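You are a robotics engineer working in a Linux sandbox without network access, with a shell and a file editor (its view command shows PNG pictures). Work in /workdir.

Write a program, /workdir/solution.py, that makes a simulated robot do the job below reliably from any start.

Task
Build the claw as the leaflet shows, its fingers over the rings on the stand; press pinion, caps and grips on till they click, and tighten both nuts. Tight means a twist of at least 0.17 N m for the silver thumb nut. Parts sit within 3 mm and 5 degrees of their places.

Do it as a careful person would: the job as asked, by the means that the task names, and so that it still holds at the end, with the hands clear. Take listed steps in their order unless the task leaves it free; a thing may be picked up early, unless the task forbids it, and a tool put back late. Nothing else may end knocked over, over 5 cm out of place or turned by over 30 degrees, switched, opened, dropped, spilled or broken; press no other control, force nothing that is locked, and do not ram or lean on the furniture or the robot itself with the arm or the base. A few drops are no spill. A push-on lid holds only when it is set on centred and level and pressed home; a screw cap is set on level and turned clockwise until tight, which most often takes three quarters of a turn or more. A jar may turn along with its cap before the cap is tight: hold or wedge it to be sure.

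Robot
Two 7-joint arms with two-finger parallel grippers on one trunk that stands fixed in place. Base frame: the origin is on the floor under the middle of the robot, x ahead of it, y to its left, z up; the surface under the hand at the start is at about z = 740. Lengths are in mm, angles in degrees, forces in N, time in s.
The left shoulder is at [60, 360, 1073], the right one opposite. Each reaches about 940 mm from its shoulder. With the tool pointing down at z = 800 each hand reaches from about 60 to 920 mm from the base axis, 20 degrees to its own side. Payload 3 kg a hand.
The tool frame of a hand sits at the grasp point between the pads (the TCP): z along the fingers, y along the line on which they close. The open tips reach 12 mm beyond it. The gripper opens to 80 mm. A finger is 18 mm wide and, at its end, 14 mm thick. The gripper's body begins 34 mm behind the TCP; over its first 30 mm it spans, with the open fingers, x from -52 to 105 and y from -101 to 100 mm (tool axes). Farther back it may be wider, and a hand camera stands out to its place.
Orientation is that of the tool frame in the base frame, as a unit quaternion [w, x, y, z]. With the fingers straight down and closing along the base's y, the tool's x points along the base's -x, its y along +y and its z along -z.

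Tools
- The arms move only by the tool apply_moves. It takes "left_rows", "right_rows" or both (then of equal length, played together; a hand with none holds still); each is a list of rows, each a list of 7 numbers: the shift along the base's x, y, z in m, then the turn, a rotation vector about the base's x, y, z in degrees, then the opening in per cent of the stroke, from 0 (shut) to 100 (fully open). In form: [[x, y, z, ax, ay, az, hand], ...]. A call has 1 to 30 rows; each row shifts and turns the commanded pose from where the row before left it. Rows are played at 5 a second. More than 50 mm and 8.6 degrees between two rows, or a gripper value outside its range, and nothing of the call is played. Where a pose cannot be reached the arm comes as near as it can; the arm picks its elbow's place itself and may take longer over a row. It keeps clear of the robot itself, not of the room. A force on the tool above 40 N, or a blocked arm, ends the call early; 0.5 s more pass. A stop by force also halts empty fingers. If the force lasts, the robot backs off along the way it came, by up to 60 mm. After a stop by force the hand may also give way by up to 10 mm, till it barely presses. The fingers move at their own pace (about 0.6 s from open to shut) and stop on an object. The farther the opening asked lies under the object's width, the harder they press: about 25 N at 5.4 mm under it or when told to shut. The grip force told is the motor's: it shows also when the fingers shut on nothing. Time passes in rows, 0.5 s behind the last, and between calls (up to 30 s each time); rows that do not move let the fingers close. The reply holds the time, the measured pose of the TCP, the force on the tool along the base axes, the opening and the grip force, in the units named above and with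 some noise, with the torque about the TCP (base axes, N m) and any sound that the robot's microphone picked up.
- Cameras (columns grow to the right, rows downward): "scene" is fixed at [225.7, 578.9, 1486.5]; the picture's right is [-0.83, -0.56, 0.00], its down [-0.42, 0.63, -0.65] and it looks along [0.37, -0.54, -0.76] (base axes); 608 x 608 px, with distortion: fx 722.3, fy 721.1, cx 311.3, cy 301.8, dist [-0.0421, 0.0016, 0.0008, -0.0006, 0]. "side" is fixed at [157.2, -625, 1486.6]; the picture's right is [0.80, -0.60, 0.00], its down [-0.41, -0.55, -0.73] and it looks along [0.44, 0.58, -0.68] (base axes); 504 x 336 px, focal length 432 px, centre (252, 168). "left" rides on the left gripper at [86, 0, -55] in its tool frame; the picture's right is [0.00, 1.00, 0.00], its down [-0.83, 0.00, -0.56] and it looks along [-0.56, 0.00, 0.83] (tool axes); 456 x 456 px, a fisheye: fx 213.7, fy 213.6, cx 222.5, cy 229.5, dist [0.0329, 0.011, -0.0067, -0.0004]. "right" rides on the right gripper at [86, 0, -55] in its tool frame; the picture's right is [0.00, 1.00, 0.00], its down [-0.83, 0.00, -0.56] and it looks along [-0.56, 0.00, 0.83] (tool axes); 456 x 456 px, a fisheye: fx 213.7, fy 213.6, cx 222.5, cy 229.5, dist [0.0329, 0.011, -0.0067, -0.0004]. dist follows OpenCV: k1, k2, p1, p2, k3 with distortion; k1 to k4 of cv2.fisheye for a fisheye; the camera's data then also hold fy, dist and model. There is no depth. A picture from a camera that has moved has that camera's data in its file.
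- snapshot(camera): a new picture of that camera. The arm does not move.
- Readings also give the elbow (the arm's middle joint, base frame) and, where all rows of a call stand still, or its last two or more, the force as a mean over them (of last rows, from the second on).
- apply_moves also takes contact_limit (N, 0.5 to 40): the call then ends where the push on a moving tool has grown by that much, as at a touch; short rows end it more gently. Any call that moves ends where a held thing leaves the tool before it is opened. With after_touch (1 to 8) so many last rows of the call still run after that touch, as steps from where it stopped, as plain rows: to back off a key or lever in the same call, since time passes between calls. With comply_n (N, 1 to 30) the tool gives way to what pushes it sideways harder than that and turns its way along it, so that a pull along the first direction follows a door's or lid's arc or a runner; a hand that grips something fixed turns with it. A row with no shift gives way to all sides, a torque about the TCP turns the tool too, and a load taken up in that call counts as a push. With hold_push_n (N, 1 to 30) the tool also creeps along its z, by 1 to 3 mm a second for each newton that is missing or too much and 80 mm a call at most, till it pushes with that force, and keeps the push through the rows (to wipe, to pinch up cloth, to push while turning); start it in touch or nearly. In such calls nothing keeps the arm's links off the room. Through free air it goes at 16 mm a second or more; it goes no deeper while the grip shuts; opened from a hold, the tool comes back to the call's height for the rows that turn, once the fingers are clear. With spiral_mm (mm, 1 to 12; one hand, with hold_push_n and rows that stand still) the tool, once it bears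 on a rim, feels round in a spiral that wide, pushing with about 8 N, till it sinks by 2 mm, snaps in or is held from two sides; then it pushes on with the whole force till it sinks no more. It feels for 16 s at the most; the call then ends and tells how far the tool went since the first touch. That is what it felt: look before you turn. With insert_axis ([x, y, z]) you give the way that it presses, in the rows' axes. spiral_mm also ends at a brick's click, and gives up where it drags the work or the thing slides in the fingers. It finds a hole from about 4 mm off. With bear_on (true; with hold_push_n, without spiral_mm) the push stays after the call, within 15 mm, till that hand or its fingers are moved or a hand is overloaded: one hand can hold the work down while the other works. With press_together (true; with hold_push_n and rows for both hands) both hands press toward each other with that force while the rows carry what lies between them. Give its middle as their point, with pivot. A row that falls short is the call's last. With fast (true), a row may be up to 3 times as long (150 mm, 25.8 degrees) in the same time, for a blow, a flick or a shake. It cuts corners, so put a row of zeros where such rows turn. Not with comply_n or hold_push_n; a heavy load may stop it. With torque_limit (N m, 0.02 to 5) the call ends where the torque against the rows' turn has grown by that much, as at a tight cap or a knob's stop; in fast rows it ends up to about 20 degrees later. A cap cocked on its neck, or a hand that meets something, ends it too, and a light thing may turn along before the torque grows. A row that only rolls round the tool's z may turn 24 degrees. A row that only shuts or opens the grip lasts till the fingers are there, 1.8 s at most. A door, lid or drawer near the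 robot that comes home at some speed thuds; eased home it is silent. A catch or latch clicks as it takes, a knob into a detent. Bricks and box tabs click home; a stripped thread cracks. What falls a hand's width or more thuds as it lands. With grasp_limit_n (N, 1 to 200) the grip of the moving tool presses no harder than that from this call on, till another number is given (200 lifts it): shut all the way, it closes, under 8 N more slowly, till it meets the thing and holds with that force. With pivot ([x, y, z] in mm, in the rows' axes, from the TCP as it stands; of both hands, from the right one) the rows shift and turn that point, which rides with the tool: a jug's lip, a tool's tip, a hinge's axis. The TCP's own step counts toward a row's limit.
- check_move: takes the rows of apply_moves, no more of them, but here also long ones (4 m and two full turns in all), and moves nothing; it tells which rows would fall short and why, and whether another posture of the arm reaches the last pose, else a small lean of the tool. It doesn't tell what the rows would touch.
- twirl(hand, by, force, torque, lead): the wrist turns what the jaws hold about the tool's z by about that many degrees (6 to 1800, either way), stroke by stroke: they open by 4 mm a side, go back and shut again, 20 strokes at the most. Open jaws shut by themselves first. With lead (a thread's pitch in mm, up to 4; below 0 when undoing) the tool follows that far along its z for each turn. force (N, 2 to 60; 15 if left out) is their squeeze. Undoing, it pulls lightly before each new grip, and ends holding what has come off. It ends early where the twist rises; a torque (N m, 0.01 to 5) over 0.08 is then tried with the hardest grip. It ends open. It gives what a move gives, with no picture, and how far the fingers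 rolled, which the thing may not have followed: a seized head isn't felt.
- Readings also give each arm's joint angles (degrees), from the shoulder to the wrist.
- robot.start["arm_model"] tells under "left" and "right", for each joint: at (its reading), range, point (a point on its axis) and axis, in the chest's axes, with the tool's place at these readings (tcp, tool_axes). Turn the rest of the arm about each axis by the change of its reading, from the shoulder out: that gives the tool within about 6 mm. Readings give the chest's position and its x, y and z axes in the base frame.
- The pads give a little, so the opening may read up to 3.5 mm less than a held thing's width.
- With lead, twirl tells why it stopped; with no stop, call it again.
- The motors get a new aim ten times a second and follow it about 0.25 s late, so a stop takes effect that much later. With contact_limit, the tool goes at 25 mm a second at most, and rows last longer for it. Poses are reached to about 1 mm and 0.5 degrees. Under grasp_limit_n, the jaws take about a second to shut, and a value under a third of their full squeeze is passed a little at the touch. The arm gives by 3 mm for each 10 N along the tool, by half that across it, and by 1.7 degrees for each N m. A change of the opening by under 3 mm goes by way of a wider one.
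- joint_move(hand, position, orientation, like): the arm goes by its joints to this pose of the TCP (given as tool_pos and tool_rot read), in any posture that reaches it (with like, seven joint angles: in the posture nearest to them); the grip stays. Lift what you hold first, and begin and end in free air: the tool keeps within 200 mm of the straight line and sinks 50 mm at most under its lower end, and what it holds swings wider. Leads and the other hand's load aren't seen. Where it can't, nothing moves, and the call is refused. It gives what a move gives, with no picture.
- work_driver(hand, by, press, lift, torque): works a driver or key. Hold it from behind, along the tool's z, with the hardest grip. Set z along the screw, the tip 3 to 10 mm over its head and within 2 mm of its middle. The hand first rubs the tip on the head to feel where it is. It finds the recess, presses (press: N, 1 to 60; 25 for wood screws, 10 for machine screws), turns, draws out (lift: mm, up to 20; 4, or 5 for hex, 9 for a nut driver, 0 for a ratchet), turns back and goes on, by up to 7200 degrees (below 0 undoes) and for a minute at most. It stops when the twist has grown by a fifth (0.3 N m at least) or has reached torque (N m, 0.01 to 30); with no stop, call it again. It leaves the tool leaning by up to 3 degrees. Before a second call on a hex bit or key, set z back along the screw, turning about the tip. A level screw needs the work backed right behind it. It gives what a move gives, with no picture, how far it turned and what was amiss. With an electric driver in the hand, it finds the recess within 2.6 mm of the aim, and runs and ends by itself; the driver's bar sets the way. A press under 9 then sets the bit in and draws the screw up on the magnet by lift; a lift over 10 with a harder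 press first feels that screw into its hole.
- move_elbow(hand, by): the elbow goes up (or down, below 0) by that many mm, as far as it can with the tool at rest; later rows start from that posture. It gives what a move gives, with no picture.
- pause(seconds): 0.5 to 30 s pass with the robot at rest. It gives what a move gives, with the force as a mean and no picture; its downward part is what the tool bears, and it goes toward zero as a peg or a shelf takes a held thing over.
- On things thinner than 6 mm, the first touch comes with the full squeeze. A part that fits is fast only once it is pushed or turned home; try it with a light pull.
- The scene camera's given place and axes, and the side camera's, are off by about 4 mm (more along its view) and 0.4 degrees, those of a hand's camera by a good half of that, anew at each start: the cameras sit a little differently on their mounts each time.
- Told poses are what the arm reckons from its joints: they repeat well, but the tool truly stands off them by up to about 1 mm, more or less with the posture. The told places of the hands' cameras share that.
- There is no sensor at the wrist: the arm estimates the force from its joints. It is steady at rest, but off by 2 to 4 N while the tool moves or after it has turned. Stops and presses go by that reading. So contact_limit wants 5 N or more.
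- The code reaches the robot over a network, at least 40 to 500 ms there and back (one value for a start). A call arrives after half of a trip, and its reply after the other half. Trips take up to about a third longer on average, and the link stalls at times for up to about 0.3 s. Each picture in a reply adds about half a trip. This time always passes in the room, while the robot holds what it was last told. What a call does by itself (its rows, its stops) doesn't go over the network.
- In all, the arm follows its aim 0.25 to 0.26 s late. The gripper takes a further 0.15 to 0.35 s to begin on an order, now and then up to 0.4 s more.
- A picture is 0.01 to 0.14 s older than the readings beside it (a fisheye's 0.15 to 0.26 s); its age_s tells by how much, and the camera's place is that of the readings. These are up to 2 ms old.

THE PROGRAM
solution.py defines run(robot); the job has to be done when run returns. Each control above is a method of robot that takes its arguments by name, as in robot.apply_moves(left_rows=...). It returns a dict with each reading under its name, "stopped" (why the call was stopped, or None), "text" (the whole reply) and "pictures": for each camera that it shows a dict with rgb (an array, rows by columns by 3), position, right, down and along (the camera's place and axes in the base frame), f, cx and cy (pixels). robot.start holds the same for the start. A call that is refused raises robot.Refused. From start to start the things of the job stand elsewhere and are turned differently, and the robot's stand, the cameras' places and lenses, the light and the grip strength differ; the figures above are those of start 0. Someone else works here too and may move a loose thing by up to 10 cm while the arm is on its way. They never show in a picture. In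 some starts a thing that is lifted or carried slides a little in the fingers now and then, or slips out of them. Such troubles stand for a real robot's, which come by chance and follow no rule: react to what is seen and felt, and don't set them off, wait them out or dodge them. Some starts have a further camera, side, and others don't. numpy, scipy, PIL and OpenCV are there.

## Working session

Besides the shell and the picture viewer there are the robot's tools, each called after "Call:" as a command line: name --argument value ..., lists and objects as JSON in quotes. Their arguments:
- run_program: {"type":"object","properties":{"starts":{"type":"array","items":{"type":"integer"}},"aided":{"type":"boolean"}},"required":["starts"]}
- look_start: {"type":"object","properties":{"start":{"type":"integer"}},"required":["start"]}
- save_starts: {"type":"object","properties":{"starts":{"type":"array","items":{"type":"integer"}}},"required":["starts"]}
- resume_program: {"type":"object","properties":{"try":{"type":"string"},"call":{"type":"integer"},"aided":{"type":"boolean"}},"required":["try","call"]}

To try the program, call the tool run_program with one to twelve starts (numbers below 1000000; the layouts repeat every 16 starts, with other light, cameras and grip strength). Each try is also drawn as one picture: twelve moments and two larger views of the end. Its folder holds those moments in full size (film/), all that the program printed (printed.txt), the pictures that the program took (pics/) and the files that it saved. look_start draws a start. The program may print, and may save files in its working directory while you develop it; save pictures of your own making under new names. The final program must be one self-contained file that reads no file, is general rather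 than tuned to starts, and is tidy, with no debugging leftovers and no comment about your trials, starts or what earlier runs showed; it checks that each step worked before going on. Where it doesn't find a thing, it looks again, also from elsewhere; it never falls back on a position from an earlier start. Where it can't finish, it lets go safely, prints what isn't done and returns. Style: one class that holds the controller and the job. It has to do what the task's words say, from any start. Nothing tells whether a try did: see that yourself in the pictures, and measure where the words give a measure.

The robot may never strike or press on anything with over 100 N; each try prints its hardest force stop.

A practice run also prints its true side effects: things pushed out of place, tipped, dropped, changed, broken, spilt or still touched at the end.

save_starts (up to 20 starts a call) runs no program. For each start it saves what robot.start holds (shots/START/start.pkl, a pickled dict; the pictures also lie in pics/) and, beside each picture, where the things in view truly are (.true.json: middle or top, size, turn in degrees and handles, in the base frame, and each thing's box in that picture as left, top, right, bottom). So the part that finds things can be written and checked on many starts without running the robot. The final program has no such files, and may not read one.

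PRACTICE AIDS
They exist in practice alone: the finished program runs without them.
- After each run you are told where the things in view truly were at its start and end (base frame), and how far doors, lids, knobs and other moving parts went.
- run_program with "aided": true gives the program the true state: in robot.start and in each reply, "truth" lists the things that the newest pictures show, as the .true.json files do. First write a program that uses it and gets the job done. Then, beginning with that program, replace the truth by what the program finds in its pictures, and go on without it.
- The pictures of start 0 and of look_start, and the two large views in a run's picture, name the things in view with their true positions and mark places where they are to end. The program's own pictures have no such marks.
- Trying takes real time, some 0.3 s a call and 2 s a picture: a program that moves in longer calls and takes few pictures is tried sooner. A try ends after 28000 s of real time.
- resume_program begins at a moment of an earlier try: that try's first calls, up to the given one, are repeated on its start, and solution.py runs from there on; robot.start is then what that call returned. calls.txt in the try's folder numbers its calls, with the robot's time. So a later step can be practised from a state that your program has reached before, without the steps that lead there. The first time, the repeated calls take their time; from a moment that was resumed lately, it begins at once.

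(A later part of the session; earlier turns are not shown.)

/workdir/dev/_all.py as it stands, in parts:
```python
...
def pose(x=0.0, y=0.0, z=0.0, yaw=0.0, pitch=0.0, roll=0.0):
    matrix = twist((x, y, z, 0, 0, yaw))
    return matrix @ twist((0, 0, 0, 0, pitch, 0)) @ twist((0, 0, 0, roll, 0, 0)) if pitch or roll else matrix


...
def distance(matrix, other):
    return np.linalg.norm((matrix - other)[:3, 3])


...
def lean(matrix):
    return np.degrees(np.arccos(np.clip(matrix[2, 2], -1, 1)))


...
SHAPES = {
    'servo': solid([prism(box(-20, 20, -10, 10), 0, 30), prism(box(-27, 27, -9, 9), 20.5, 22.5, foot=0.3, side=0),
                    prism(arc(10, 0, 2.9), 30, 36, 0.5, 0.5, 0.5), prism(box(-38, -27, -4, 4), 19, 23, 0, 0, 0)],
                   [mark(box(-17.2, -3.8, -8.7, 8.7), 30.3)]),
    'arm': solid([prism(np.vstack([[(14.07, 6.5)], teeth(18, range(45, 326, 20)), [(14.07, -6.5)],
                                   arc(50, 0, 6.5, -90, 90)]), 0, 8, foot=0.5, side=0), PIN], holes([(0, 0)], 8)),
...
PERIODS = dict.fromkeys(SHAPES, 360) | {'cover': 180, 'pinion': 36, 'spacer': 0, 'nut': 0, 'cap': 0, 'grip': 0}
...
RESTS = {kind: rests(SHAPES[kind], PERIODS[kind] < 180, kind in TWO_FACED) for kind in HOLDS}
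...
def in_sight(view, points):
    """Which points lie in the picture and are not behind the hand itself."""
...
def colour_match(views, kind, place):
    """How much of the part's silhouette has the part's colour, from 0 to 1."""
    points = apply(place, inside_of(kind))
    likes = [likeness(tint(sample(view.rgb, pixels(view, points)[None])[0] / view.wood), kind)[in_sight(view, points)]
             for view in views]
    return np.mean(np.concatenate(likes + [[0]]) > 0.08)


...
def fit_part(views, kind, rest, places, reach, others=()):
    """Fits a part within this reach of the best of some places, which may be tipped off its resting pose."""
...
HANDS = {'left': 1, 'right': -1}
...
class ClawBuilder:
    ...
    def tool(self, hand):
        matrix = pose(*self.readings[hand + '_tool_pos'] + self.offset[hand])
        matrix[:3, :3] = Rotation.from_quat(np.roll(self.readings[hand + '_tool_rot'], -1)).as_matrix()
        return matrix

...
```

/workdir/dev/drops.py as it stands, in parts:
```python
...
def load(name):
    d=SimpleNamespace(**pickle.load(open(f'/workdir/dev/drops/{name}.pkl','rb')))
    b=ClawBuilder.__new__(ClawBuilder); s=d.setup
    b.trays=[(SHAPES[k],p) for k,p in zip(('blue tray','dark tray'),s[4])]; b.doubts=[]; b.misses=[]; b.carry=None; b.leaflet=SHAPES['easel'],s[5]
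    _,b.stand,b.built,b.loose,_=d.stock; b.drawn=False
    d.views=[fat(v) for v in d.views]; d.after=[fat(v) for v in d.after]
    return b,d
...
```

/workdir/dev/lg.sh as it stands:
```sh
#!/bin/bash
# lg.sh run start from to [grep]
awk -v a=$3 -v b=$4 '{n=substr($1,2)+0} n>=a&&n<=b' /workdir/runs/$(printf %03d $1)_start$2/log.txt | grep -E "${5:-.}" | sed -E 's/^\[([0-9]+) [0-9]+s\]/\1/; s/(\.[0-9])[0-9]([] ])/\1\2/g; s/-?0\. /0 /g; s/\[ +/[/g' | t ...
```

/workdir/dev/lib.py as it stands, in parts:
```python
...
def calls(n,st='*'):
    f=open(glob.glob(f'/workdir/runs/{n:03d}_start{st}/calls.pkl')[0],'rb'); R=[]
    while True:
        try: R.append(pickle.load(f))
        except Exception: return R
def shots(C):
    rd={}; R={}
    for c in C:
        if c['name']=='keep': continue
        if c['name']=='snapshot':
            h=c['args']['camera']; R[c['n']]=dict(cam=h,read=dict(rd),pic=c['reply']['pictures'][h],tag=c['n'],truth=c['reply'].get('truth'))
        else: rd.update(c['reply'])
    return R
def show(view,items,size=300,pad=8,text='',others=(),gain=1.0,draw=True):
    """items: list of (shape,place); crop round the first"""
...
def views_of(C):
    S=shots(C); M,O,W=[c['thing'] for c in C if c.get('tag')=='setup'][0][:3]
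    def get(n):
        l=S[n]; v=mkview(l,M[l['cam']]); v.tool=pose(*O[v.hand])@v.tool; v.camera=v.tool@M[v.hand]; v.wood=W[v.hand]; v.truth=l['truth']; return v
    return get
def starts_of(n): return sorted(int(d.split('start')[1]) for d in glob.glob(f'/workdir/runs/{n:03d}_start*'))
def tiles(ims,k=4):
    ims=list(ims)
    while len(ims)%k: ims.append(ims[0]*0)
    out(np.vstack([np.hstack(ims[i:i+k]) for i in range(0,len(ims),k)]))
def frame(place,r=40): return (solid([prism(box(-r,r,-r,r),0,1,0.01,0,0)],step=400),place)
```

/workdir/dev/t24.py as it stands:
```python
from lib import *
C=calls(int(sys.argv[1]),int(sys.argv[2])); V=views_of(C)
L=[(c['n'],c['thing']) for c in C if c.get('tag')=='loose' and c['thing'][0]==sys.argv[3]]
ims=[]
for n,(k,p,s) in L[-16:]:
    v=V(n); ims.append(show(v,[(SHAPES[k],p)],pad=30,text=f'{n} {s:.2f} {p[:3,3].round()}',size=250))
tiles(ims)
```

```bash
cd /workdir/src; cat b_kit.py
```

```text
# ---------------------------------------------------------------- the kit

STUDS = -34, 56


def holes(places, top, radius=2.75):
    return [mark(arc(x, y, radius), z, facing) for x, y in places for z, facing in ((top, 1), (0, -1))]


def capped(radius, height):
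    return solid([prism(arc(0, 0, radius), 0, height - 1.3, top=0.6),
                  prism(arc(0, 0, radius - 1.3), height - 1.3, height, top=0.6, foot=0, side=0)],
                 [mark(arc(0, 0, 2.8), 0, -1)], step=0.7)


def finger(side):
    knee, tip = np.array([64.0, -12.1]), np.array([99.0, -26.9])
    corner = polar(7.04, 73.2)
    outline = np.vstack([arc(0, 0, 7, 79.3, 259.3), knee - corner, arc(*tip, 7, -112.9, 67.1), knee + corner])
    return solid([prism((outline * (1, side))[::side], 0, 8),
                  prism(arc(tip[0], tip[1] * side, 3), 8, 22.5, top=0.3, foot=0.3)],
                 holes([(0, 0), (38, -7.2 * side)], 8))


def stand():
    deck = np.vstack([arc(80, 48, 10, 0, 90), [(-4, 58)], arc(-40, 40, 6, 108, 180), arc(-42, -3, 4, 180, 270),
                      [(-6.5, -7)], arc(-0.5, -52, 6, 180, 270), arc(80, -48, 10, 270, 360)])
    pivots = [(x, y * side, side) for x, y in ((0, 18.2), (38, 11)) for side in (1, -1)]
    prisms = [prism(deck, -4, -0.3, side=0), prism(box(-76, 166, -76, 76), -48, -35.3, side=0),
              prism(box(127, 153, -46, 46), -35, 7.7, side=0), prism(deck, -35, -4, 0, 0, 0),
              prism(box(-57.6, -11.6, -45.4, -19.4), -32, -16.5, 0, 0, 0)]
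    prisms += [prism(arc(x, y, 2.5), 0, 9.4, 0, 0, 0) for x, y, _ in pivots]
    prisms += [prism(arc(x, 0, 2.5), 0, 22, 0, 0, 0) for x in STUDS]
    marks = [mark(polar(np.array([9, 56]), 35 * side) + (x, y), 0, ink=1, closed=False) for x, y, side in pivots]
    marks += [mark(arc(139.75, y, 9.95), 8.05, ink=-1) for y in (19.96, -19.96)]
    return solid(prisms, marks, step=3, cell=0.5)


def tray(*ribs):
    rims = [box(-123, 123, y - 2, y + 2) for y in (-107, 107)] + [box(x - 2, x + 2, -109, 109) for x in (-121, 121)]
    return solid([prism(box(-123, 123, -109, 109, 8), 0, 4, top=0, side=0)] + [prism(rim, 0, 7.9, 0, 0, 0) for rim in rims]
                 + [prism(box(x - 2.5, x + 2.5, -80, -25), 4, 12, 0, 0, 0) for x in ribs],
                 [mark(box(-123, 123, -109, 109, 8), 7.5)], step=6, cell=0.5)


PIN = prism(arc(50, 0, 2.5), 8, 23.5, top=0.2, foot=0.2, side=0.5)
SHAPES = {
    'servo': solid([prism(box(-20, 20, -10, 10), 0, 30), prism(box(-27, 27, -9, 9), 20.5, 22.5, foot=0.3, side=0),
                    prism(arc(10, 0, 2.9), 30, 36, 0.5, 0.5, 0.5), prism(box(-38, -27, -4, 4), 19, 23, 0, 0, 0)],
                   [mark(box(-17.2, -3.8, -8.7, 8.7), 30.3)]),
    'arm': solid([prism(np.vstack([[(14.07, 6.5)], teeth(18, range(45, 326, 20)), [(14.07, -6.5)],
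                                   arc(50, 0, 6.5, -90, 90)]), 0, 8, foot=0.5, side=0), PIN], holes([(0, 0)], 8)),
    'pinion': solid([prism(teeth(10, range(0, 360, 36)), 0, 8, side=0.3), prism(arc(0, 0, 6.8), 8, 15.7, foot=0)],
                    [mark(arc(0, 0, 3), 0, -1)], step=0.7),
    'link': solid([prism(np.vstack([arc(0, 0, 6.5, 90, 270), arc(50, 0, 6.5, -90, 90)]), 0, 8), PIN],
                  holes([(0, 0)], 8)),
    'spacer': solid([prism(arc(0, 0, 6), 0, 10)], holes([(0, 0)], 10), step=0.7),
    'cover': solid([prism(box(-56, 56, -23, 23), 0, 5, side=0)], holes([(-45, 0), (45, 0)], 5), step=1.5),
    'nut': solid([prism(arc(0, 0, 11.7), 5, 13), prism(arc(0, 0, 5), 0, 5, 0, 0.3, 0)], holes([(0, 0)], 13, 2.6)),
    'left finger': finger(1),
    'right finger': finger(-1),
    'cap': capped(6.5, 11.9),
    'grip': capped(8.5, 18.9),
    'stand': stand(),
    'dark tray': tray(),
    'blue tray': tray(14.6, 70.6),
    'sheet': solid([prism(box(0, 200, -210, 210), -1, 0, foot=0, side=0)], step=4, cell=1),
    'easel': solid([prism(np.array([(-4, 0), (240, 0), (131, 265)], float), -209.5, 209.5)], step=20, cell=1),
}

# Redness, blueness and lightness beside the table's wood, and how far each may stray; a second pair is for glare.
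WHITE = (-0.1, 0.15, 0.35), (0.06, 0.07, 0.25)
ORANGE = (0.41, -0.3, -0.08), (0.1, 0.14, 0.4)
COLOURS = {
    'servo': ((-0.31, 0.58, -0.3), (0.11, 0.09, 0.4), (-0.18, 0.4, -0.12), (0.045, 0.07, 0.4)),
    'link': ((-0.7, 0.16, -0.15), (0.16, 0.09, 0.4)),
    'pinion': ((0.62, 0.2, -0.3), (0.2, 0.12, 0.4)), 'spacer': ((0.06, -0.2, -0.25), (0.09, 0.2, 0.45)),
    'cover': ((0.08, -0.62, -0.03), (0.1, 0.2, 0.4)), 'grip': ((-0.12, 0.27, -0.68), (0.07, 0.08, 0.18)),
    'arm': WHITE, 'nut': WHITE, 'cap': WHITE, 'left finger': ORANGE, 'right finger': ORANGE,
    'stand': ((-0.14, 0.23, -0.08), (0.06, 0.07, 0.22)), 'dark tray': ((-0.12, 0.24, -0.5), (0.06, 0.08, 0.2)),
    'blue tray': ((-0.32, 0.39, -0.14), (0.08, 0.09, 0.35)), 'wood': ((0.01, -0.02, 0), (0.06, 0.1, 0.3)),
}
# The turn after which a part looks the same again.
PERIODS = dict.fromkeys(SHAPES, 360) | {'cover': 180, 'pinion': 36, 'spacer': 0, 'nut': 0, 'cap': 0, 'grip': 0}


def hold(x, y, width, low, high, yaw=0.0, cost=0.0):
    """A spot for the jaws on a part, between two heights; yaw None is round, and cost None not good for fitting."""
    return SimpleNamespace(x=x, y=y, width=width, low=low, high=high, yaw=yaw, cost=cost)


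def finger_holds(side):
    return ([hold(x, -0.189 * x * side, 14, 1.3, 8, -10.7 * side, cost)
             for x, cost in ((50, 0), (58, 1), (42, 2), (30, None), (18, None), (6, None))]
            + [hold(x, (15 - 0.423 * x) * side, 14, 1.3, 8, -22.9 * side, None) for x in (76, 90)]
            + [hold(99, -26.9 * side, 6, 10, 23, None, None)])


PIN_HOLD = hold(50, 0, 5, 10, 24, None, None)
HOLDS = {
    'servo': [hold(15.5, 0, 20, 21, 30)] + [hold(x, 0, 20, 16, 30, 0, None) for x in (0, -8, 8, -15, 15)]
    + [hold(10, 0, 6, 31.3, 36, None, None), hold(0, 0, 40, 1.3, 12, 90, None)],
    'arm': [hold(x, 0, 13, 1.3, 8, 0, cost) for x, cost in ((31, 0), (37, 2), (44, 5))]
    + [hold(0, 0, 40, 1.3, 8, yaw, None) for yaw in (-5, 15, -25)] + [PIN_HOLD],
    'link': [hold(x, 0, 13, 1.3, 8, 0, abs(x - 36) / 5) for x in (36, 30, 42, 24, 16, 8)] + [PIN_HOLD],
    'cover': [hold(x, 0, 46, -0.8, 5, 0, abs(x) / 4 if abs(x) < 20 else None) for x in range(-36, 37, 12)],
    'left finger': finger_holds(1), 'right finger': finger_holds(-1),
    'pinion': [hold(0, 0, 14, 9.2, 16, None), hold(0, 0, 24, 1.3, 8, None, None)],
    'spacer': [hold(0, 0, 12, 4.7, 10, None), hold(0, 0, 12, 1.3, 10, None, None)],
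    'nut': [hold(0, 0, 24, 4.5, 13, None)], 'cap': [hold(0, 0, 13, 2.5, 11.5, None)],
    'grip': [hold(0, 0, 17, 4.7, 19, None)],
}
TWO_FACED = 'spacer', 'cover'
RESTS = {kind: rests(SHAPES[kind], PERIODS[kind] < 180, kind in TWO_FACED) for kind in HOLDS}
# How far above its place a part meets what it goes on.
ENTRIES = {'servo': 15, 'arm': 9.5, 'pinion': 8, 'link': 9.5, 'spacer': 22, 'cover': 12, 'nut': 7,
           'left finger': 16, 'right finger': 16, 'cap': 8, 'grip': 15}
BARS, FINGERS = ('arm', 'link'), ('left finger', 'right finger')
RIDERS = FINGERS + ('cap', 'grip')
# How far a part that is in place may shift, rise and turn, and the parts whose play moves the place of another.
PLAY = {'servo': (0.2, 0, 0.6), 'arm': (0.15, 0, 4), 'pinion': (0.3, 0, 4), 'link': (0.15, 0, 4),
        'spacer': (0.5, 0, 0), 'cover': (0.5, 0, 0.5), 'nut': (0.2, 2, 0), 'left finger': (1, 0, 1.5),
        'right finger': (1, 0, 1.5), 'cap': (0.5, 0, 0), 'grip': (1, 0, 0)}
SUPPORTS = {'arm': ('arm',), 'pinion': ('servo', 'arm'), 'cap': FINGERS, 'grip': FINGERS}
PRESSED = 'pinion', 'cap', 'grip'
# How far above its place a part is let go: the jaws have no room beside a spacer there, and a nut meets its thread.
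RELEASES = dict.fromkeys(HOLDS, 0) | {'spacer': 5, 'nut': 5}
# Where a part that does not go on is tried next: ahead of the aim, beside it, and turned by so many of its steps.
FEELS = [(0, 0, 0), (0.9, 0, 1), (-0.9, 0, -1), (0, 0.9, -0.5), (0, -0.9, 0.5), (1.8, 0, 0), (-1.8, 0, 0)]
TURNS = {'pinion': 6, 'arm': 1.5}

# The leaflet's steps: each part and its place on the stand.
LEAFLET = [('servo', pose(-34.6, -32.4, -31)), ('arm', pose(0, 18.2, 0, 35)), ('arm', pose(0, -18.2, 0, -35)),
           ('pinion', pose(-24.6, -32.4, 0, 12)), ('link', pose(38, 11, 0, 35)), ('link', pose(38, -11, 0, -35)),
           ('spacer', pose(56, 0, 0)), ('spacer', pose(-34, 0, 0)), ('cover', pose(11, 0, 10)),
           ('nut', pose(-34, 0, 15)), ('nut', pose(56, 0, 15)),
           ('left finger', pose(40.96, 46.88, 8)), ('right finger', pose(40.96, -46.88, 8)),
           ('cap', pose(78.96, 39.68, 16)), ('cap', pose(78.96, -39.68, 16)),
           ('cap', pose(40.96, 46.88, 16)), ('cap', pose(40.96, -46.88, 16)),
           ('grip', pose(139.96, 19.98, 16)), ('grip', pose(139.96, -19.98, 16))]


def side_of(seat):
    return np.sign(seat[1, 3])


def leeway(part, reach):
    """Places that a part on the stand may have: as the claw swings by up to this angle, and higher till it is fast."""
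    angles, places = swing(part) + np.arange(-reach, reach + 0.1, 5 / 7), [part.seat]
    if part.kind in RIDERS:
        line = 35 * side_of(part.seat)
        places = [pose(*polar(50, line + angle) - polar(50, line)) @ part.seat for angle in angles]
    elif part.kind in BARS + ('pinion',):
        places = [part.seat @ pose(yaw=angle) for angle in angles]
    return [pose(z=z) @ place for place in places for z in range(1 if part.fast else ENTRIES[part.kind] - 1)]


def swing(part):
    """The angle by which a part has turned off its seat; of one that rides on an arm and a link, theirs."""
    if part.kind not in RIDERS:
        return heading(inverse(part.seat) @ part.place)
    line = 35 * side_of(part.seat)
    x, y = polar(50, line) + (part.place - part.seat)[:2, 3]
    return np.degrees(np.arctan2(y, x)) - line


def astray(part, due):
    """How far a riding part is off its seat, or the pin of an arm or link off the swing that is due."""
    return distance(part.place, part.seat) if part.kind in RIDERS else 50 * np.radians(abs(swing(part) - due))
```

```bash
cd /workdir/dev; cat two.sh; cat > t25.py <<'E'
from lib import *
import pickle
half=int(sys.argv[1]); R=[]
jobs=[(r,s) for r in (13,15,17) for s in starts_of(r)][half::2]
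for r,st in jobs:
    try: C=calls(r,st); V=views_of(C)
    except Exception as e: continue
    for c in C:
        if c.get('tag')!='loose': continue
        k,p,s=c['thing']
        if lean(p)>4: continue
        try: v=V(c['n'])
        except KeyError: continue
        h=v.tool[2,3]-p[2,3]; first=h>62+(20 if k=='servo' else 0)
        nul=[]
        if PERIODS[k]<180:
          for d in ((0,25),(0,-25)):
            q=pose(*(v.tool[:3,:2]@d*(1,1,0)))@p
            f=fit_part([v],k,q,[q],6 if first else 2); nul.append((f.share,f.score))
        R.append((r,st,c['n'],k,first,s,colour_match([v],k,p),nul))
pickle.dump(R,open(f'/tmp/t25_{half}.pkl','wb'))
E
(python t25.py 0 & python t25.py 1; wait); python - <<'E'
import pickle,numpy as np
R=sum([pickle.load(open(f'/tmp/t25_{h}.pkl','rb')) for h in (0,1)],[])
np.set_printoptions(precision=2,suppress=True,linewidth=200)
for k in sorted({r[3] for r in R}):
    for first in (True,False):
        Q=[r for r in R if r[3]==k and r[4]==first]
        s=np.sort([r[5] for r in Q]); nul=np.array([n for r in Q for n in r[7]]).reshape(-1,2)
        print(k,first,len(Q),'low',s[:9],'med',np.median(s).round(2), 'null', np.percentile(nul[:,0],[50,75,90,97]) if len(nul) else '', np.percentile(nul[:,1],[75,90,97]) if len(nul) else '')
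E
```

```text
#!/bin/bash
export OMP_NUM_THREADS=1 OPENBLAS_NUM_THREADS=1; cd /workdir/dev; (python $1 0 >/tmp/a.txt & sleep 1; python $1 1 > /tmp/b.txt; wait); sort /tmp/a.txt /tmp/b.txtTraceback (most recent call last):
  File "/workdir/dev/t25.py", line 1, in <module>
    from lib import *
  File "/workdir/dev/lib.py", line 6, in <module>
    np.set_printoptions(suppress=True,linewidth=220,precision=2)
    ^^
NameError: name 'np' is not defined
Traceback (most recent call last):
  File "<stdin>", line 2, in <module>
FileNotFoundError: [Errno 2] No such file or directory: '/tmp/t25_0.pkl'
```

```bash
cd /workdir/dev; python t25.py 0; cat > t26.py <<'E'
import pickle,numpy as np
R=sum([pickle.load(open(f'/tmp/t25_{h}.pkl','rb')) for h in (0,1)],[])
np.set_printoptions(precision=2,suppress=True,linewidth=200)
for k in sorted({r[3] for r in R}):
    for first in (True,False):
        Q=[r for r in R if r[3]==k and r[4]==first]
        s=np.sort([r[5] for r in Q]); nul=np.array([n for r in Q for n in r[7]]).reshape(-1,2)
        print(k,first,len(Q),'low',s[:9],'med',np.median(s).round(2), 'null', np.percentile(nul[:,0],[50,75,90,97]) if len(nul) else '', np.percentile(nul[:,1],[75,90,97]) if len(nul) else '')
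E
python t26.py
```

```text
arm True 71 low [0.01 0.04 0.04 0.6  0.6  0.67 0.68 0.68 0.68] med 0.75 null  
arm False 68 low [0.63 0.63 0.64 0.65 0.67 0.68 0.68 0.68 0.69] med 0.75 null  
cap True 144 low [0.03 0.08 0.09 0.18 0.28 0.28 0.28 0.37 0.37] med 0.55 null [0.06 0.08 0.1  0.14] [0.   0.   0.05]
cap False 137 low [0.09 0.19 0.22 0.24 0.28 0.29 0.33 0.33 0.34] med 0.57 null [0.04 0.06 0.09 0.13] [0.   0.01 0.04]
cover True 32 low [0.71 0.75 0.76 0.76 0.77 0.77 0.78 0.78 0.78] med 0.79 null  
cover False 32 low [0.66 0.69 0.73 0.75 0.76 0.76 0.76 0.77 0.77] med 0.8 null  
grip True 59 low [0.29 0.31 0.34 0.36 0.38 0.38 0.44 0.53 0.61] med 0.75 null [0.19 0.2  0.23 0.25] [0.   0.05 0.11]
grip False 58 low [0.27 0.29 0.3  0.33 0.34 0.41 0.41 0.41 0.46] med 0.75 null [0.04 0.07 0.1  0.12] [0.   0.02 0.08]
left finger True 38 low [0.05 0.63 0.63 0.65 0.66 0.67 0.69 0.69 0.7 ] med 0.75 null  
left finger False 36 low [0.6  0.62 0.63 0.65 0.66 0.67 0.68 0.7  0.7 ] med 0.74 null  
link True 78 low [0.63 0.64 0.65 0.65 0.66 0.66 0.68 0.69 0.69] med 0.75 null  
link False 77 low [0.02 0.55 0.57 0.6  0.61 0.61 0.62 0.63 0.63] med 0.72 null  
nut True 67 low [0.29 0.36 0.38 0.42 0.45 0.46 0.46 0.47 0.49] med 0.61 null [0.09 0.11 0.14 0.16] [0.   0.01 0.06]
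nut False 66 low [0.37 0.4  0.4  0.43 0.44 0.47 0.47 0.48 0.49] med 0.63 null [0.09 0.1  0.11 0.13] [0.   0.02 0.08]
pinion True 35 low [0.34 0.35 0.35 0.37 0.39 0.42 0.42 0.44 0.46] med 0.57 null [0.15 0.17 0.18 0.23] [0.05 0.06 0.07]
pinion False 35 low [0.33 0.33 0.33 0.34 0.39 0.4  0.41 0.46 0.47] med 0.56 null [0.06 0.11 0.13 0.15] [0. 0. 0.]
right finger True 39 low [0.64 0.66 0.66 0.67 0.68 0.69 0.69 0.7  0.7 ] med 0.75 null  
right finger False 38 low [0.59 0.63 0.64 0.65 0.66 0.66 0.67 0.67 0.68] med 0.75 null  
servo True 43 low [0.24 0.31 0.38 0.38 0.4  0.42 0.43 0.44 0.44] med 0.58 null  
servo False 42 low [0.04 0.05 0.08 0.4  0.43 0.46 0.47 0.5  0.5 ] med 0.57 null  
spacer True 75 low [0.38 0.43 0.45 0.47 0.48 0.52 0.52 0.56 0.59] med 0.74 null [0.06 0.08 0.1  0.13] [0.07 0.08 0.11]
spacer False 75 low [0.03 0.11 0.35 0.43 0.46 0.47 0.48 0.49 0.49] med 0.73 null [0.05 0.08 0.12 0.17] [0.06 0.1  0.14]
```

```bash
cd /workdir/dev; ./lg.sh 17 78 455 550 | grep -v " stand " | head -90
```

```text
457 held [-0.0 0.0 -0.1 0.0 -0.0 0 ] 0.5 w 11.6
457 built right finger [0.3 0.7 0 0.1] 0.68
459 over2 [-0.2 0.3 9.2 0.2 -0.0 -0.0]
460 entry [0.0 0.2 4.2 0.2 -0.0 -0.0] above 0.21
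461 down [0.5 0.1 0.2 0.1 -0.1 -0.0] True
464 ===== 15 cap
464 pick cap left cost 2.3 at [435. 15. 740.] grasp [0 0 14.5] tool [0 0 -84.] open 10 10
466 loose [-0.5 0.8 0 0 0 0 ] 0.5 0.53
468 loose [0.5 0.0 0 0 0 0 ] 0.5 0.51
470 shut [-0.4 0.4 0.7 -0.2 0.2 0 ] w 11.9
473 held [-0.0 0.2 -0.2 0.0 -0.0 0 ] 0.4 w 11.9
473 built left finger [0.3 0.3 0 -0.9] 0.69
475 over2 [0.1 0.5 9.2 0.1 0.2 -0.0]
476 entry [0.1 -0.0 4.3 0.1 0.2 -0.0] above 0.35
477 down [0.4 0.1 0.0 0.1 0.1 -0.0] True
480 ===== 16 cap
480 pick cap right cost 10.9 at [826. -63. 740.] grasp [0 0 16.4] tool [3. -15. 12.] open 10 10
483 loose [0.8 0.1 0 0 0 0 ] 0.3 0.38
485 loose [0.5 -0.0 0 0 0 0 ] 0.2 0.28
487 shut [0.2 0.1 -0.0 -0.2 0.2 -0.0] w 11.6
490 held [0.2 -0.0 0.6 0.0 -0.0 0 ] 0.4 w 11.6
490 built right finger [0.4 1.1 0 -0.1] 0.68
492 over2 [-0.1 0.6 9.8 0 -0.1 0.1]
493 entry [0.9 0.3 6.8 0.0 0.0 -0.3] above 2.82
495 held [0.2 0 0.6 0.0 -0.0 0 ] 0.4 w 11.6
495 built right finger [0.4 1.1 0 0.0] 0.67
497 over2 [-1.2 -0.6 9.4 -0.4 -0.1 -0.1]
498 entry [-0.4 -0.5 6.5 -0.4 -0.2 -0.0] above 2.59
500 held [0.2 -0.0 0.6 0.0 -0.0 0 ] 0.4 w 11.6
500 built right finger [0.4 1.1 0 0.0] 0.68
502 over2 [0.4 0.5 9.1 -0.0 -0.1 -0.0]
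503 entry [1.9 -0.7 6.8 -0.0 -0.2 -0.0] above 2.89
505 held [0.2 0.0 0.6 -0.0 -0.0 0 ] 0.4 w 11.6
505 built right finger [0.0 -0.0 0 0.7] 0.67
507 over2 [-0.3 1.1 9.4 0.1 0.0 0.1]
508 entry [0.6 0.6 6.8 0.0 -0.1 0.0] above 2.83
510 held [0.2 -0.0 0.5 0 -0.0 0 ] 0.4 w 11.6
510 built right finger [0.1 -0.5 0 0.9] 0.67
512 over2 [-0.0 -1.2 9.6 -0.2 0.2 -0.1]
513 entry [1.1 -1.4 6.7 -0.4 0.1 -0.0] above 2.72
515 held [0.2 0.0 0.5 -0.0 -0.0 0.0] 0.4 w 11.6
515 built right finger [-0.2 -0.7 0 0.9] 0.67
517 over2 [-1.4 -0.9 9.9 0.0 0.1 -0.1]
518 entry [-1.4 -0.2 6.3 0.0 0.0 -0.2] above 2.38
520 held [0.1 -0.0 0.5 -0.0 -0.0 0.0] 0.4 w 11.6
520 built right finger [-0.2 -0.6 0 0.9] 0.68
522 over2 [1.7 0.7 9.9 0.1 0.1 0.0]
523 entry [2.2 0.4 6.5 -0.0 -0.0 -0.0] above 2.57
524 SETBACK the cap does not go onto its place
527 put down [450 -50 740.] lean 0.0 above 0.2
530 ===== 16 cap
534 built cap [0.7 0.4 0 0 ] 0.74
534 built cap [-0.2 -0.5 0 0 ] 0.69
534 line up [('cap', 0.9), ('cap', 0.6)]
534 pick cap left cost 0.9 at [450 -50 740.] grasp [0 0 14.5] tool [0 0 -93.] open 10 10
536 loose [5.8 -0.1 0 0 0 0 ] 0.2 0.0
536 SETBACK the cap lies otherwise than it seemed
537 ===== 16 cap
537 pick cap left cost 0.9 at [453. -45. 740.] grasp [0 0 14.5] tool [0 0 -93.] open 10 10
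539 loose [0.1 -0.2 0 0 0 0 ] 0.2 0.0
541 loose [-1.3 0.7 0 0 0 0 ] 0.3 0.0
543 shut [-0.1 0.3 0.0 -0.3 0.1 -0.0] w 11.9
546 held [-0.0 -0.0 -0.0 -0.0 0.0 0 ] 0.1 w 11.9
546 SETBACK the cap has shifted in the jaws
549 put down [415. -20 740.] lean 0.0 above -0.8
```

```bash
cd /workdir/dev; cat > t27.py <<'E'
from lib import *
C=calls(int(sys.argv[1]),int(sys.argv[2])); V=views_of(C)
ims=[]
for n in map(int,sys.argv[3:]):
  for c in C:
    if c.get('n')==n and c.get('tag') in('loose','held'):
        t=c['thing']; k=t[0]; p=t[-2]; s=t[-1]
        for d in (False,True): ims.append(show(V(n),[(SHAPES[k],p)],pad=30,text=f'{n} {s:.2f} {p[:3,3].round()}',size=250,draw=d))
tiles(ims)
E
python t27.py 17 78 483 485 490 536 541 546
```

```text
(no output)
```

View /workdir/v/a.png

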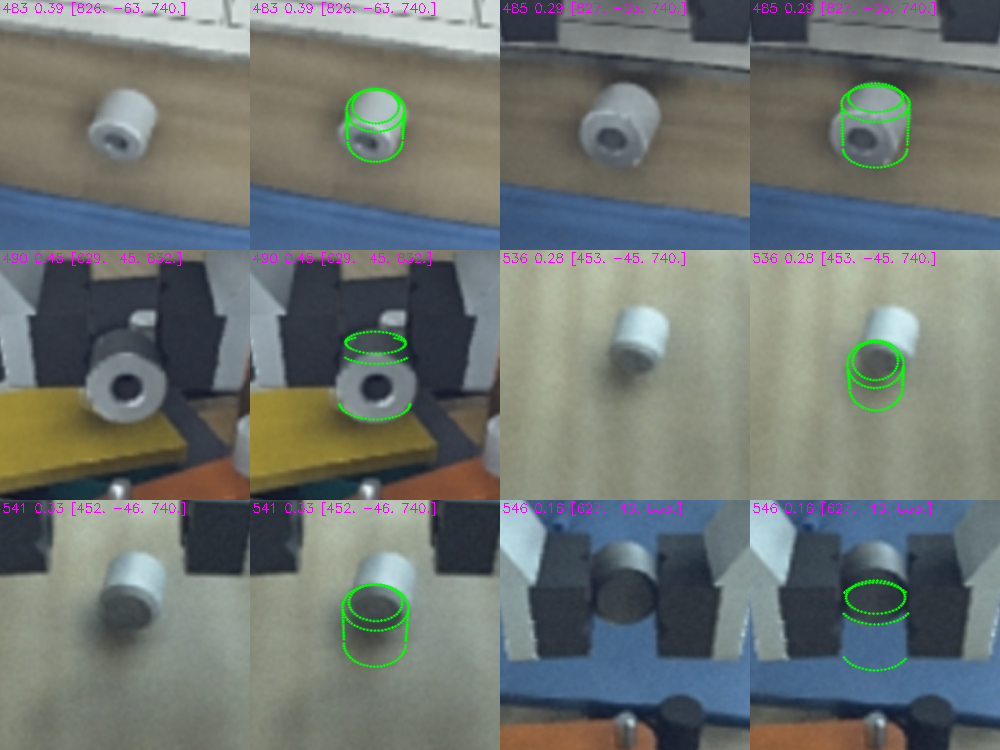

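```bash
cd /workdir/dev; cat > t28.py <<'E'
from lib import *
ims=[]
for r,st in ((17,78),(15,46),(12,30)):
    C=calls(r,st); V=views_of(C); S=shots(C)
    p=pose(826,-63,740)
    ns=[n for n in S if S[n]['cam'] in HANDS and in_sight(V(n),np.array([[826,-63,746.]]))[0] and distance(V(n).camera,p)<(300 if n<30 else 200)]
    print(ns)
    for n in (ns[:8] if st==78 else ns[:2]): ims.append(show(V(n),[frame(p,22)],text=f'{st} {n}',size=250,draw=False))
tiles(ims)
E
python t28.py; ./lg.sh 17 78 0 200 "=====|pick|put|drawn|found"
```

```text
[10, 189, 306, 483, 485]
[10, 158, 185]
[11]
34 found spacer [822. 67. 745.] 0.2 0.2 lean 0.0
34 ===== 0 servo
34 pick servo right cost 5.9 at [455. 4. 740.] grasp [15.5 0 33. ] tool [0 0 81.] open 10 2.4
51 ===== 1 arm
51 pick arm left cost 6.3 at [497. 315. 740.] grasp [31. 0 13.3] tool [0 0 -159.] open 10 6
69 ===== 2 arm
69 pick arm left cost 12.3 at [532. 390 740.] grasp [31. 0 14.] tool [-4. -2. 120.] open 10 6
87 ===== 3 pinion
87 pick pinion right cost 1.7 at [623. -319. 740.] grasp [0 0 21.2] tool [0 0 59.] open 10 10
105 ===== 4 link
105 pick link left cost 19.1 at [753. 191. 740.] grasp [50 0 22.] tool [0 0 -78.] open 10 -5
115 put down [400 -26. 740.] lean 0.0 above 0.1
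117 pick link left cost 8.4 at [400 -26. 740.] grasp [42. 0 13.3] tool [0 0 54.] open 10 10
134 ===== 5 link
134 pick link left cost 3.3 at [757. 499. 740.] grasp [42. 0 13.3] tool [0 0 -96.] open 10 10
150 ===== 6 spacer
150 pick spacer left cost 2.5 at [588. -50 744.] grasp [0 0 17.4] tool [5. 1. -84.] open 10 10
166 ===== 7 spacer
166 pick cap left cost 0.5 at [518. 85. 740.] grasp [0 0 14.5] tool [0 0 -30.] open 10 -13
175 put down [435. 15. 740.] lean 0.0 above 0.5
182 drawn [-40.5 0.3 0.1] 4.1
185 pick spacer left cost 11.1 at [822. 67. 740.] grasp [0 0 16.] tool [8. -24. -162.] open 10 -12
194 put down [430 -35. 740.] lean 0.0 above -0.3
196 pick spacer left cost 1.5 at [430 -35. 740.] grasp [0 0 16.7] tool [0 0 -99.] open 10 10
```

View /workdir/v/a.png

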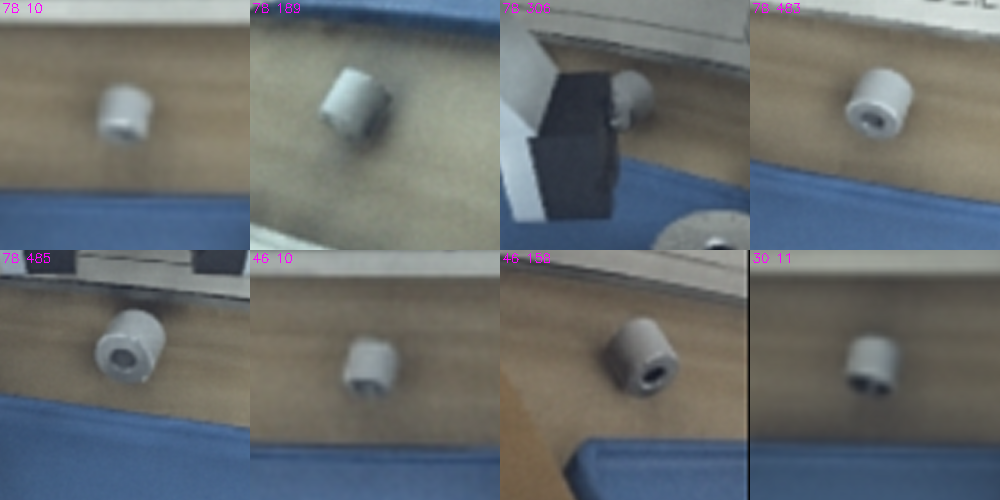

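```bash
cd /workdir/dev; ./lg.sh 17 78 549 720 "=====|pick|put|drawn|found|loose|shut|SETB|held"; python t27.py 17 78 565 593 596 598 610 679 690 692
```

```text
549 put down [415. -20 740.] lean 0.0 above -0.8
552 ===== 16 cap
554 pick cap left cost 0.9 at [415. -20 740.] grasp [0 0 14.5] tool [0 0 -90.] open 10 10
556 loose [2.6 -4.1 0 0 0 0 ] 0.1 0.03
562 found cap [705. 199. 751.] 0.5 0.4 lean 38.61
562 SETBACK the cap is not where it was seen
562 ===== 16 cap
562 pick cap left cost 13.1 at [706. 202. 746.] grasp [2.5 6.3 15.5] tool [9. -4. -112.] open 10 -13
564 loose [4.9 -2.5 0.2 1.5 15.6 -5.3] 0.1 0.0
589 found cap [416. -29. 747.] 0.5 0.4 lean 91.23
589 SETBACK the cap is not where it was seen
589 ===== 16 cap
589 pick cap right cost 37.3 at [421. -28. 747.] grasp [-8.5 -4. 6.8] tool [2. -25. 4.] open 10 -13
593 loose [0.1 1.7 -3.8 0.8 -1.0 25.3] 0.3 0.29
593 SETBACK the cap lies otherwise than it seemed
594 ===== 16 cap
594 pick cap right cost 36.1 at [425. -30 746.] grasp [-9.5 0 7. ] tool [2. -25. 4.] open 10 -13
597 loose [0 -0.3 -0.0 -1.2 0 0 ] 0.4 0.34
599 loose [0 -0.3 -1.8 -0.6 0 0 ] 0.4 0.34
601 shut [-0.1 -0.0 -0.2 -0.0 0.3 0.1] w 11.3
605 put down [450 -48. 746.] lean 17.5 above 0.45
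607 pick cap left cost 0.9 at [450 -48. 740.] grasp [0 0 14.5] tool [0 0 -90.] open 10 10
612 loose [3.4 0.1 0 0 0 0 ] 0.2 0.28
614 loose [-2.1 0.7 0 0 0 0 ] 0.2 0.23
676 found cap [450 -50 746.] 0.5 0.3 lean 90.0
676 SETBACK the cap is not where it was seen
676 ===== 16 cap
676 pick cap left cost 36.1 at [456. -51. 746.] grasp [-9.5 0 7. ] tool [-3. -25. -6.] open 10 -13
679 loose [0 -0.0 -0.7 -1.3 0 0 ] 0.6 0.47
681 loose [0 0.1 -0.2 -0.2 0 0 ] 0.5 0.45
683 shut [-0.1 -0.4 0.4 0.1 -0.0 -0.0] w 11.9
687 put down [415. -22. 745.] lean 17.5 above 0.26
689 pick cap left cost 0.9 at [415. -22. 740.] grasp [0 0 14.5] tool [0 0 -93.] open 10 10
691 loose [1.2 -0.7 0 0 0 0 ] 0.5 0.51
693 loose [-0.5 -0.2 0 0 0 0 ] 0.5 0.49
695 shut [-0.3 -0.1 0.3 0 0 0.3] w 11.6
698 held [-0.0 0.1 -0.1 0.0 -0.0 0 ] 0.4 w 11.6
705 ===== 17 grip
705 pick grip left cost 10.4 at [615. -11. 740.] grasp [0 0 21.3] tool [20 2. -84.] open 10 10
707 loose [0.2 -0.3 0 0 0 0 ] 0.6 0.68
709 loose [0.4 -0.1 0 0 0 0 ] 0.6 0.63
711 shut [-0.3 -0.3 0.2 0.0 0.0 -0.1] w 15.4
714 held [0.0 0.2 0.1 -0.0 0.0 0 ] 0.6 w 15.4
```

```bash
cd /workdir/src; sed -n 1,230p a_geometry.py
```

```text
"""Builds the claw kit on its stand in the order of the leaflet.

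Every thing is a small solid model whose edges are fitted to the hand cameras' pictures.
Lengths are in mm and angles in degrees; a pose is a 4 x 4 matrix.
"""
from collections import Counter
from contextlib import suppress
from functools import lru_cache
from itertools import chain, islice, product
from types import SimpleNamespace

import cv2
import numpy as np
from scipy import ndimage
from scipy.optimize import least_squares
from scipy.spatial import ConvexHull
from scipy.spatial.transform import Rotation


# ---------------------------------------------------------------- poses

def pose(x=0.0, y=0.0, z=0.0, yaw=0.0, pitch=0.0, roll=0.0):
    matrix = twist((x, y, z, 0, 0, yaw))
    return matrix @ twist((0, 0, 0, 0, pitch, 0)) @ twist((0, 0, 0, roll, 0, 0)) if pitch or roll else matrix


def twist(vector):
    """The pose of a shift and a rotation vector."""
    matrix = np.eye(4)
    matrix[:3, :3] = cv2.Rodrigues(np.radians(np.asarray(vector[3:], float)))[0]
    matrix[:3, 3] = vector[:3]
    return matrix


def untwist(matrix):
    return np.r_[matrix[:3, 3], Rotation.from_matrix(matrix[:3, :3]).as_rotvec(degrees=True)]


def inverse(matrix):
    return np.linalg.inv(matrix)


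def apply(matrix, points):
    return np.asarray(points, float) @ matrix[:3, :3].T + matrix[:3, 3]


def distance(matrix, other):
    return np.linalg.norm((matrix - other)[:3, 3])


def heading(matrix):
    return np.degrees(np.arctan2(matrix[1, 0], matrix[0, 0]))


def lean(matrix):
    return np.degrees(np.arccos(np.clip(matrix[2, 2], -1, 1)))


def wrap(angle, period=360.0):
    return (angle + period / 2) % period - period / 2


def unit(vectors):
    return vectors / (np.linalg.norm(vectors, axis=-1, keepdims=True) + 1e-12)


def polar(radius, angle):
    angle = np.radians(angle)
    return np.stack([radius * np.cos(angle), radius * np.sin(angle)], -1)


# ---------------------------------------------------------------- solid models

def arc(x, y, radius, start=0, stop=360):
    count = int(abs(stop - start) / 7.5) + 1
    return polar(radius, np.linspace(start, stop, count, endpoint=stop - start != 360)) + (x, y)


def box(x0, x1, y0, y1, radius=0.0):
    if not radius:
        return np.array([(x1, y1), (x0, y1), (x0, y0), (x1, y0)], float)
    corners = box(x0 + radius, x1 - radius, y0 + radius, y1 - radius)
    return np.vstack([arc(x, y, radius, 90 * i, 90 * i + 90) for i, (x, y) in enumerate(corners)])


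def teeth(radius, angles):
    """The outline of gear teeth of module 2 on this pitch radius."""
    flank = [(-2.3, -1.6), (0, -1.4), (1.9, -0.5), (1.9, 0.5), (0, 1.4), (-2.3, 1.6)]
    return np.array([polar(radius + out, angle + np.degrees(side / (radius + out)))
                     for angle in angles for out, side in flank])


def along(line, step, closed=True):
    """Evenly spread points of a polyline, and its direction at each."""
    line = np.vstack([line, line[:1]]) if closed else np.asarray(line, float)
    sides = np.diff(line, axis=0)
    ends = np.r_[0, np.cumsum(np.linalg.norm(sides, axis=1))]
    count = max(int(ends[-1] / step), 12)
    at = (np.arange(count) + 0.5) * ends[-1] / count
    side = np.searchsorted(ends, at) - 1
    return line[side] + unit(sides)[side] * (at - ends[side])[:, None], unit(sides)[side]


def level(points, z):
    return np.c_[points, np.full(len(points), float(z))]


def prism(outline, low, high, top=1.0, foot=1.0, side=1.0):
    """An upright prism; top, foot and side say how far its edges are trusted in a picture."""
    return SimpleNamespace(outline=outline, low=low, high=high, top=top, foot=foot, side=side)


def mark(line, z, facing=1, ink=0, closed=True):
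    """A line on a level face: the rim of a hole or a label, or a light (1) or dark (-1) stroke."""
    return SimpleNamespace(line=line, z=z, facing=facing, ink=ink, closed=closed)


def solid(prisms, marks=(), step=1.0, cell=0.25):
    """Samples the edges of a model and rasters its footprints."""
    rows = []
    for body in prisms:
        body.points, direction = along(body.outline, step)
        body.normals = direction[:, ::-1] * (1, -1)
        for z, facing, weight in ((body.high, 1, body.top), (body.low, -1, body.foot)):
            if weight:
                rest = np.tile([facing, body.high - body.low, weight, 0], (len(direction), 1))
                rows.append(np.c_[level(body.points, z), level(direction, 0), level(body.normals, 0), rest])
        body.cell, body.corner = cell, body.outline.min(0) - 10
        cells = (body.outline - body.corner) / cell
        inside = np.zeros(tuple((cells.max(0) + 10 / cell).astype(int)), np.uint8)
        cv2.fillPoly(inside, [np.round(cells[:, ::-1] * 16).astype(np.int32)], 1, shift=4)
        body.depth = (ndimage.distance_transform_edt(inside) - ndimage.distance_transform_edt(1 - inside)) * cell
    for item in marks:
        points, direction = along(item.line, step, item.closed)
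        rest = np.tile([0, 0, 0, item.facing, 0, 3 if item.ink else 1, item.ink], (len(points), 1))
        rows.append(np.c_[level(points, item.z), level(direction, 0), rest])
    rows = np.vstack(rows)
    centre = np.average([np.r_[np.argwhere(body.depth > 0).mean(0) * cell + body.corner, (body.low + body.high) / 2]
                         for body in prisms], 0, [(body.depth > 0).sum() * (body.high - body.low) for body in prisms])
    return SimpleNamespace(prisms=prisms, cell=cell, step=step, points=rows[:, :3], tangents=rows[:, 3:6],
                           normals=rows[:, 6:9], facing=rows[:, 9], wall=rows[:, 10], weight=rows[:, 11],
                           ink=rows[:, 12], centre=centre)


def surface(shape, count):
    """About so many points spread over the faces of a shape, and the normal at each."""
    rows = []
    for body in shape.prisms:
        flat = np.argwhere(body.depth[::4, ::4] > 0) * 4 * shape.cell + body.corner
        rows += [np.c_[level(flat, z), level(0 * flat, up)] for z, up in ((body.high, 1), (body.low, -1))]
        rim, direction = along(body.outline, 4 * shape.cell)
        rows += [np.c_[level(rim, z), level(direction[:, ::-1] * (1, -1), 0)]
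                 for z in np.arange(body.low + 0.5, body.high, 4 * shape.cell)]
    rows = np.vstack(rows)
    chosen, apart = [], np.full(len(rows), np.inf)
    for _ in range(count):
        chosen.append(rows[apart.argmax()])
        apart = np.minimum(apart, np.linalg.norm((rows - chosen[-1]) * (1, 1, 1, 3, 3, 3), axis=1))
    return np.hsplit(np.array(chosen), 2)


def rests(shape, rolls, two_faced):
    """The poses in which a shape lies still on level ground, its centre over the origin; upright first."""
    faces = ConvexHull(shape.points - shape.centre).equations
    feet = -faces[:, :3] * faces[:, 3:]
    stable = faces[((feet @ faces[:, :3].T + faces[:, 3]).max(1) < 0.02) & ~(two_faced & (faces[:, 2] > 0.9))]
    found = [pose(*-shape.centre[:2])]
    for x, y, z, depth in stable[np.argsort(-stable[:, 3])]:
        tip, way = np.degrees(np.arccos(np.clip(-z, -1, 1))), 0 if rolls else np.degrees(np.arctan2(y, x))
        rest = pose(z=-depth, yaw=way, pitch=tip) @ pose(yaw=-way) @ pose(*-shape.centre)
        if -depth < 22 and all(lean(rest @ inverse(other)) > 12 for other in found):
            found.append(rest)
    return found


def depth_in(body, points):
    """How far points lie within a prism's footprint; below 0 outside it."""
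    cells = np.clip((points[..., :2] - body.corner) / body.cell + 0.5, 0, np.array(body.depth.shape) - 1).astype(int)
    return body.depth[cells[..., 0], cells[..., 1]]


def gap(points, things):
    """The least distance, up to 9 mm, from some points to things given as (shape, place); below 0 inside one."""
    least = 9.0
    for shape, place in things:
        local = (points - place[:3, 3]) @ place[:3, :3]
        for body in shape.prisms:
            apart = np.maximum(local[:, 2] - body.high, body.low - local[:, 2])
            near = apart < least
            if near.any():
                least = np.maximum(apart[near], -depth_in(body, local[near])).min(initial=least)
            if least < -3:
                return least
    return least


def covered(shape, points, eye, margin):
    """Which points the shape, grown by the margin, hides from the eye (all in the shape's frame)."""
    rays = eye - points
    rise = np.where(np.abs(rays[:, 2]) < 1e-6, 1e-6, rays[:, 2])
    hidden = np.zeros(len(points), bool)
    for body in shape.prisms:
        ends = np.clip((np.array([[body.low - margin], [body.high + margin]]) - points[:, 2]) / rise, 0, 1)
        some = np.flatnonzero((ends[0] != ends[1]) & ~hidden)
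        share = np.linspace(ends[0, some], ends[1, some], 14)
        hidden[some] = (depth_in(body, points[some] + share[..., None] * rays[some]) > -margin).any(0)
    return hidden


def edges_seen(shape, eye):
    """Points, directions, weights and inks of the edges that show from the eye (in the shape's frame)."""
    rays = eye - shape.points
    face = rays[:, 2] * shape.facing > 0
    slant = (unit(rays) * shape.normals).sum(1)
    wall = shape.wall * slant / np.linalg.norm(rays, axis=1)
    weight = shape.weight * (face | (slant > 0)) * np.where(face & (slant > 0), 0.5, 1)
    weight = weight * np.where((wall > 0.004) & (wall < 0.014), 0.3, 1)
    rows = [np.c_[shape.points, shape.tangents, weight, shape.ink][weight > 0]]
    for body in shape.prisms:
        if body.side:
            front = ((eye[:2] - body.points) * body.normals).sum(1) > 0
            heights = np.arange(body.low + 1, body.high - 0.9, shape.step)
            for index in np.flatnonzero(front != np.roll(front, 1)):
                x, y = (body.points[index] + body.points[index - 1]) / 2
                rows.append(np.array([[x, y, z, 0, 0, 1, body.side, 0] for z in heights]))
    rows = np.vstack(rows)
    rows = rows[~covered(shape, rows[:, :3], eye, -2 * shape.cell)]
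    return rows[:, :3], rows[:, 3:6], rows[:, 6], rows[:, 7]
```

```bash
cd /workdir/dev; python t27.py 17 78 556 564 593 597 599 612 679 681; python - <<'E'
from lib import *
for k in RESTS: print(k,[round(lean(r)) for r in RESTS[k]])
E
```

```text
servo [0, 90, 90, 168]
arm [0, 167, 90, 90, 105, 105]
link [0, 90, 90, 164, 161, 158]
cover [0]
left finger [0, 90, 90, 130, 168]
right finger [0, 90, 130, 90, 168, 147]
pinion [0, 180, 121, 90]
spacer [0, 90]
nut [0, 180, 37, 90]
cap [0, 180, 90, 135]
grip [0, 90, 180, 135]
```

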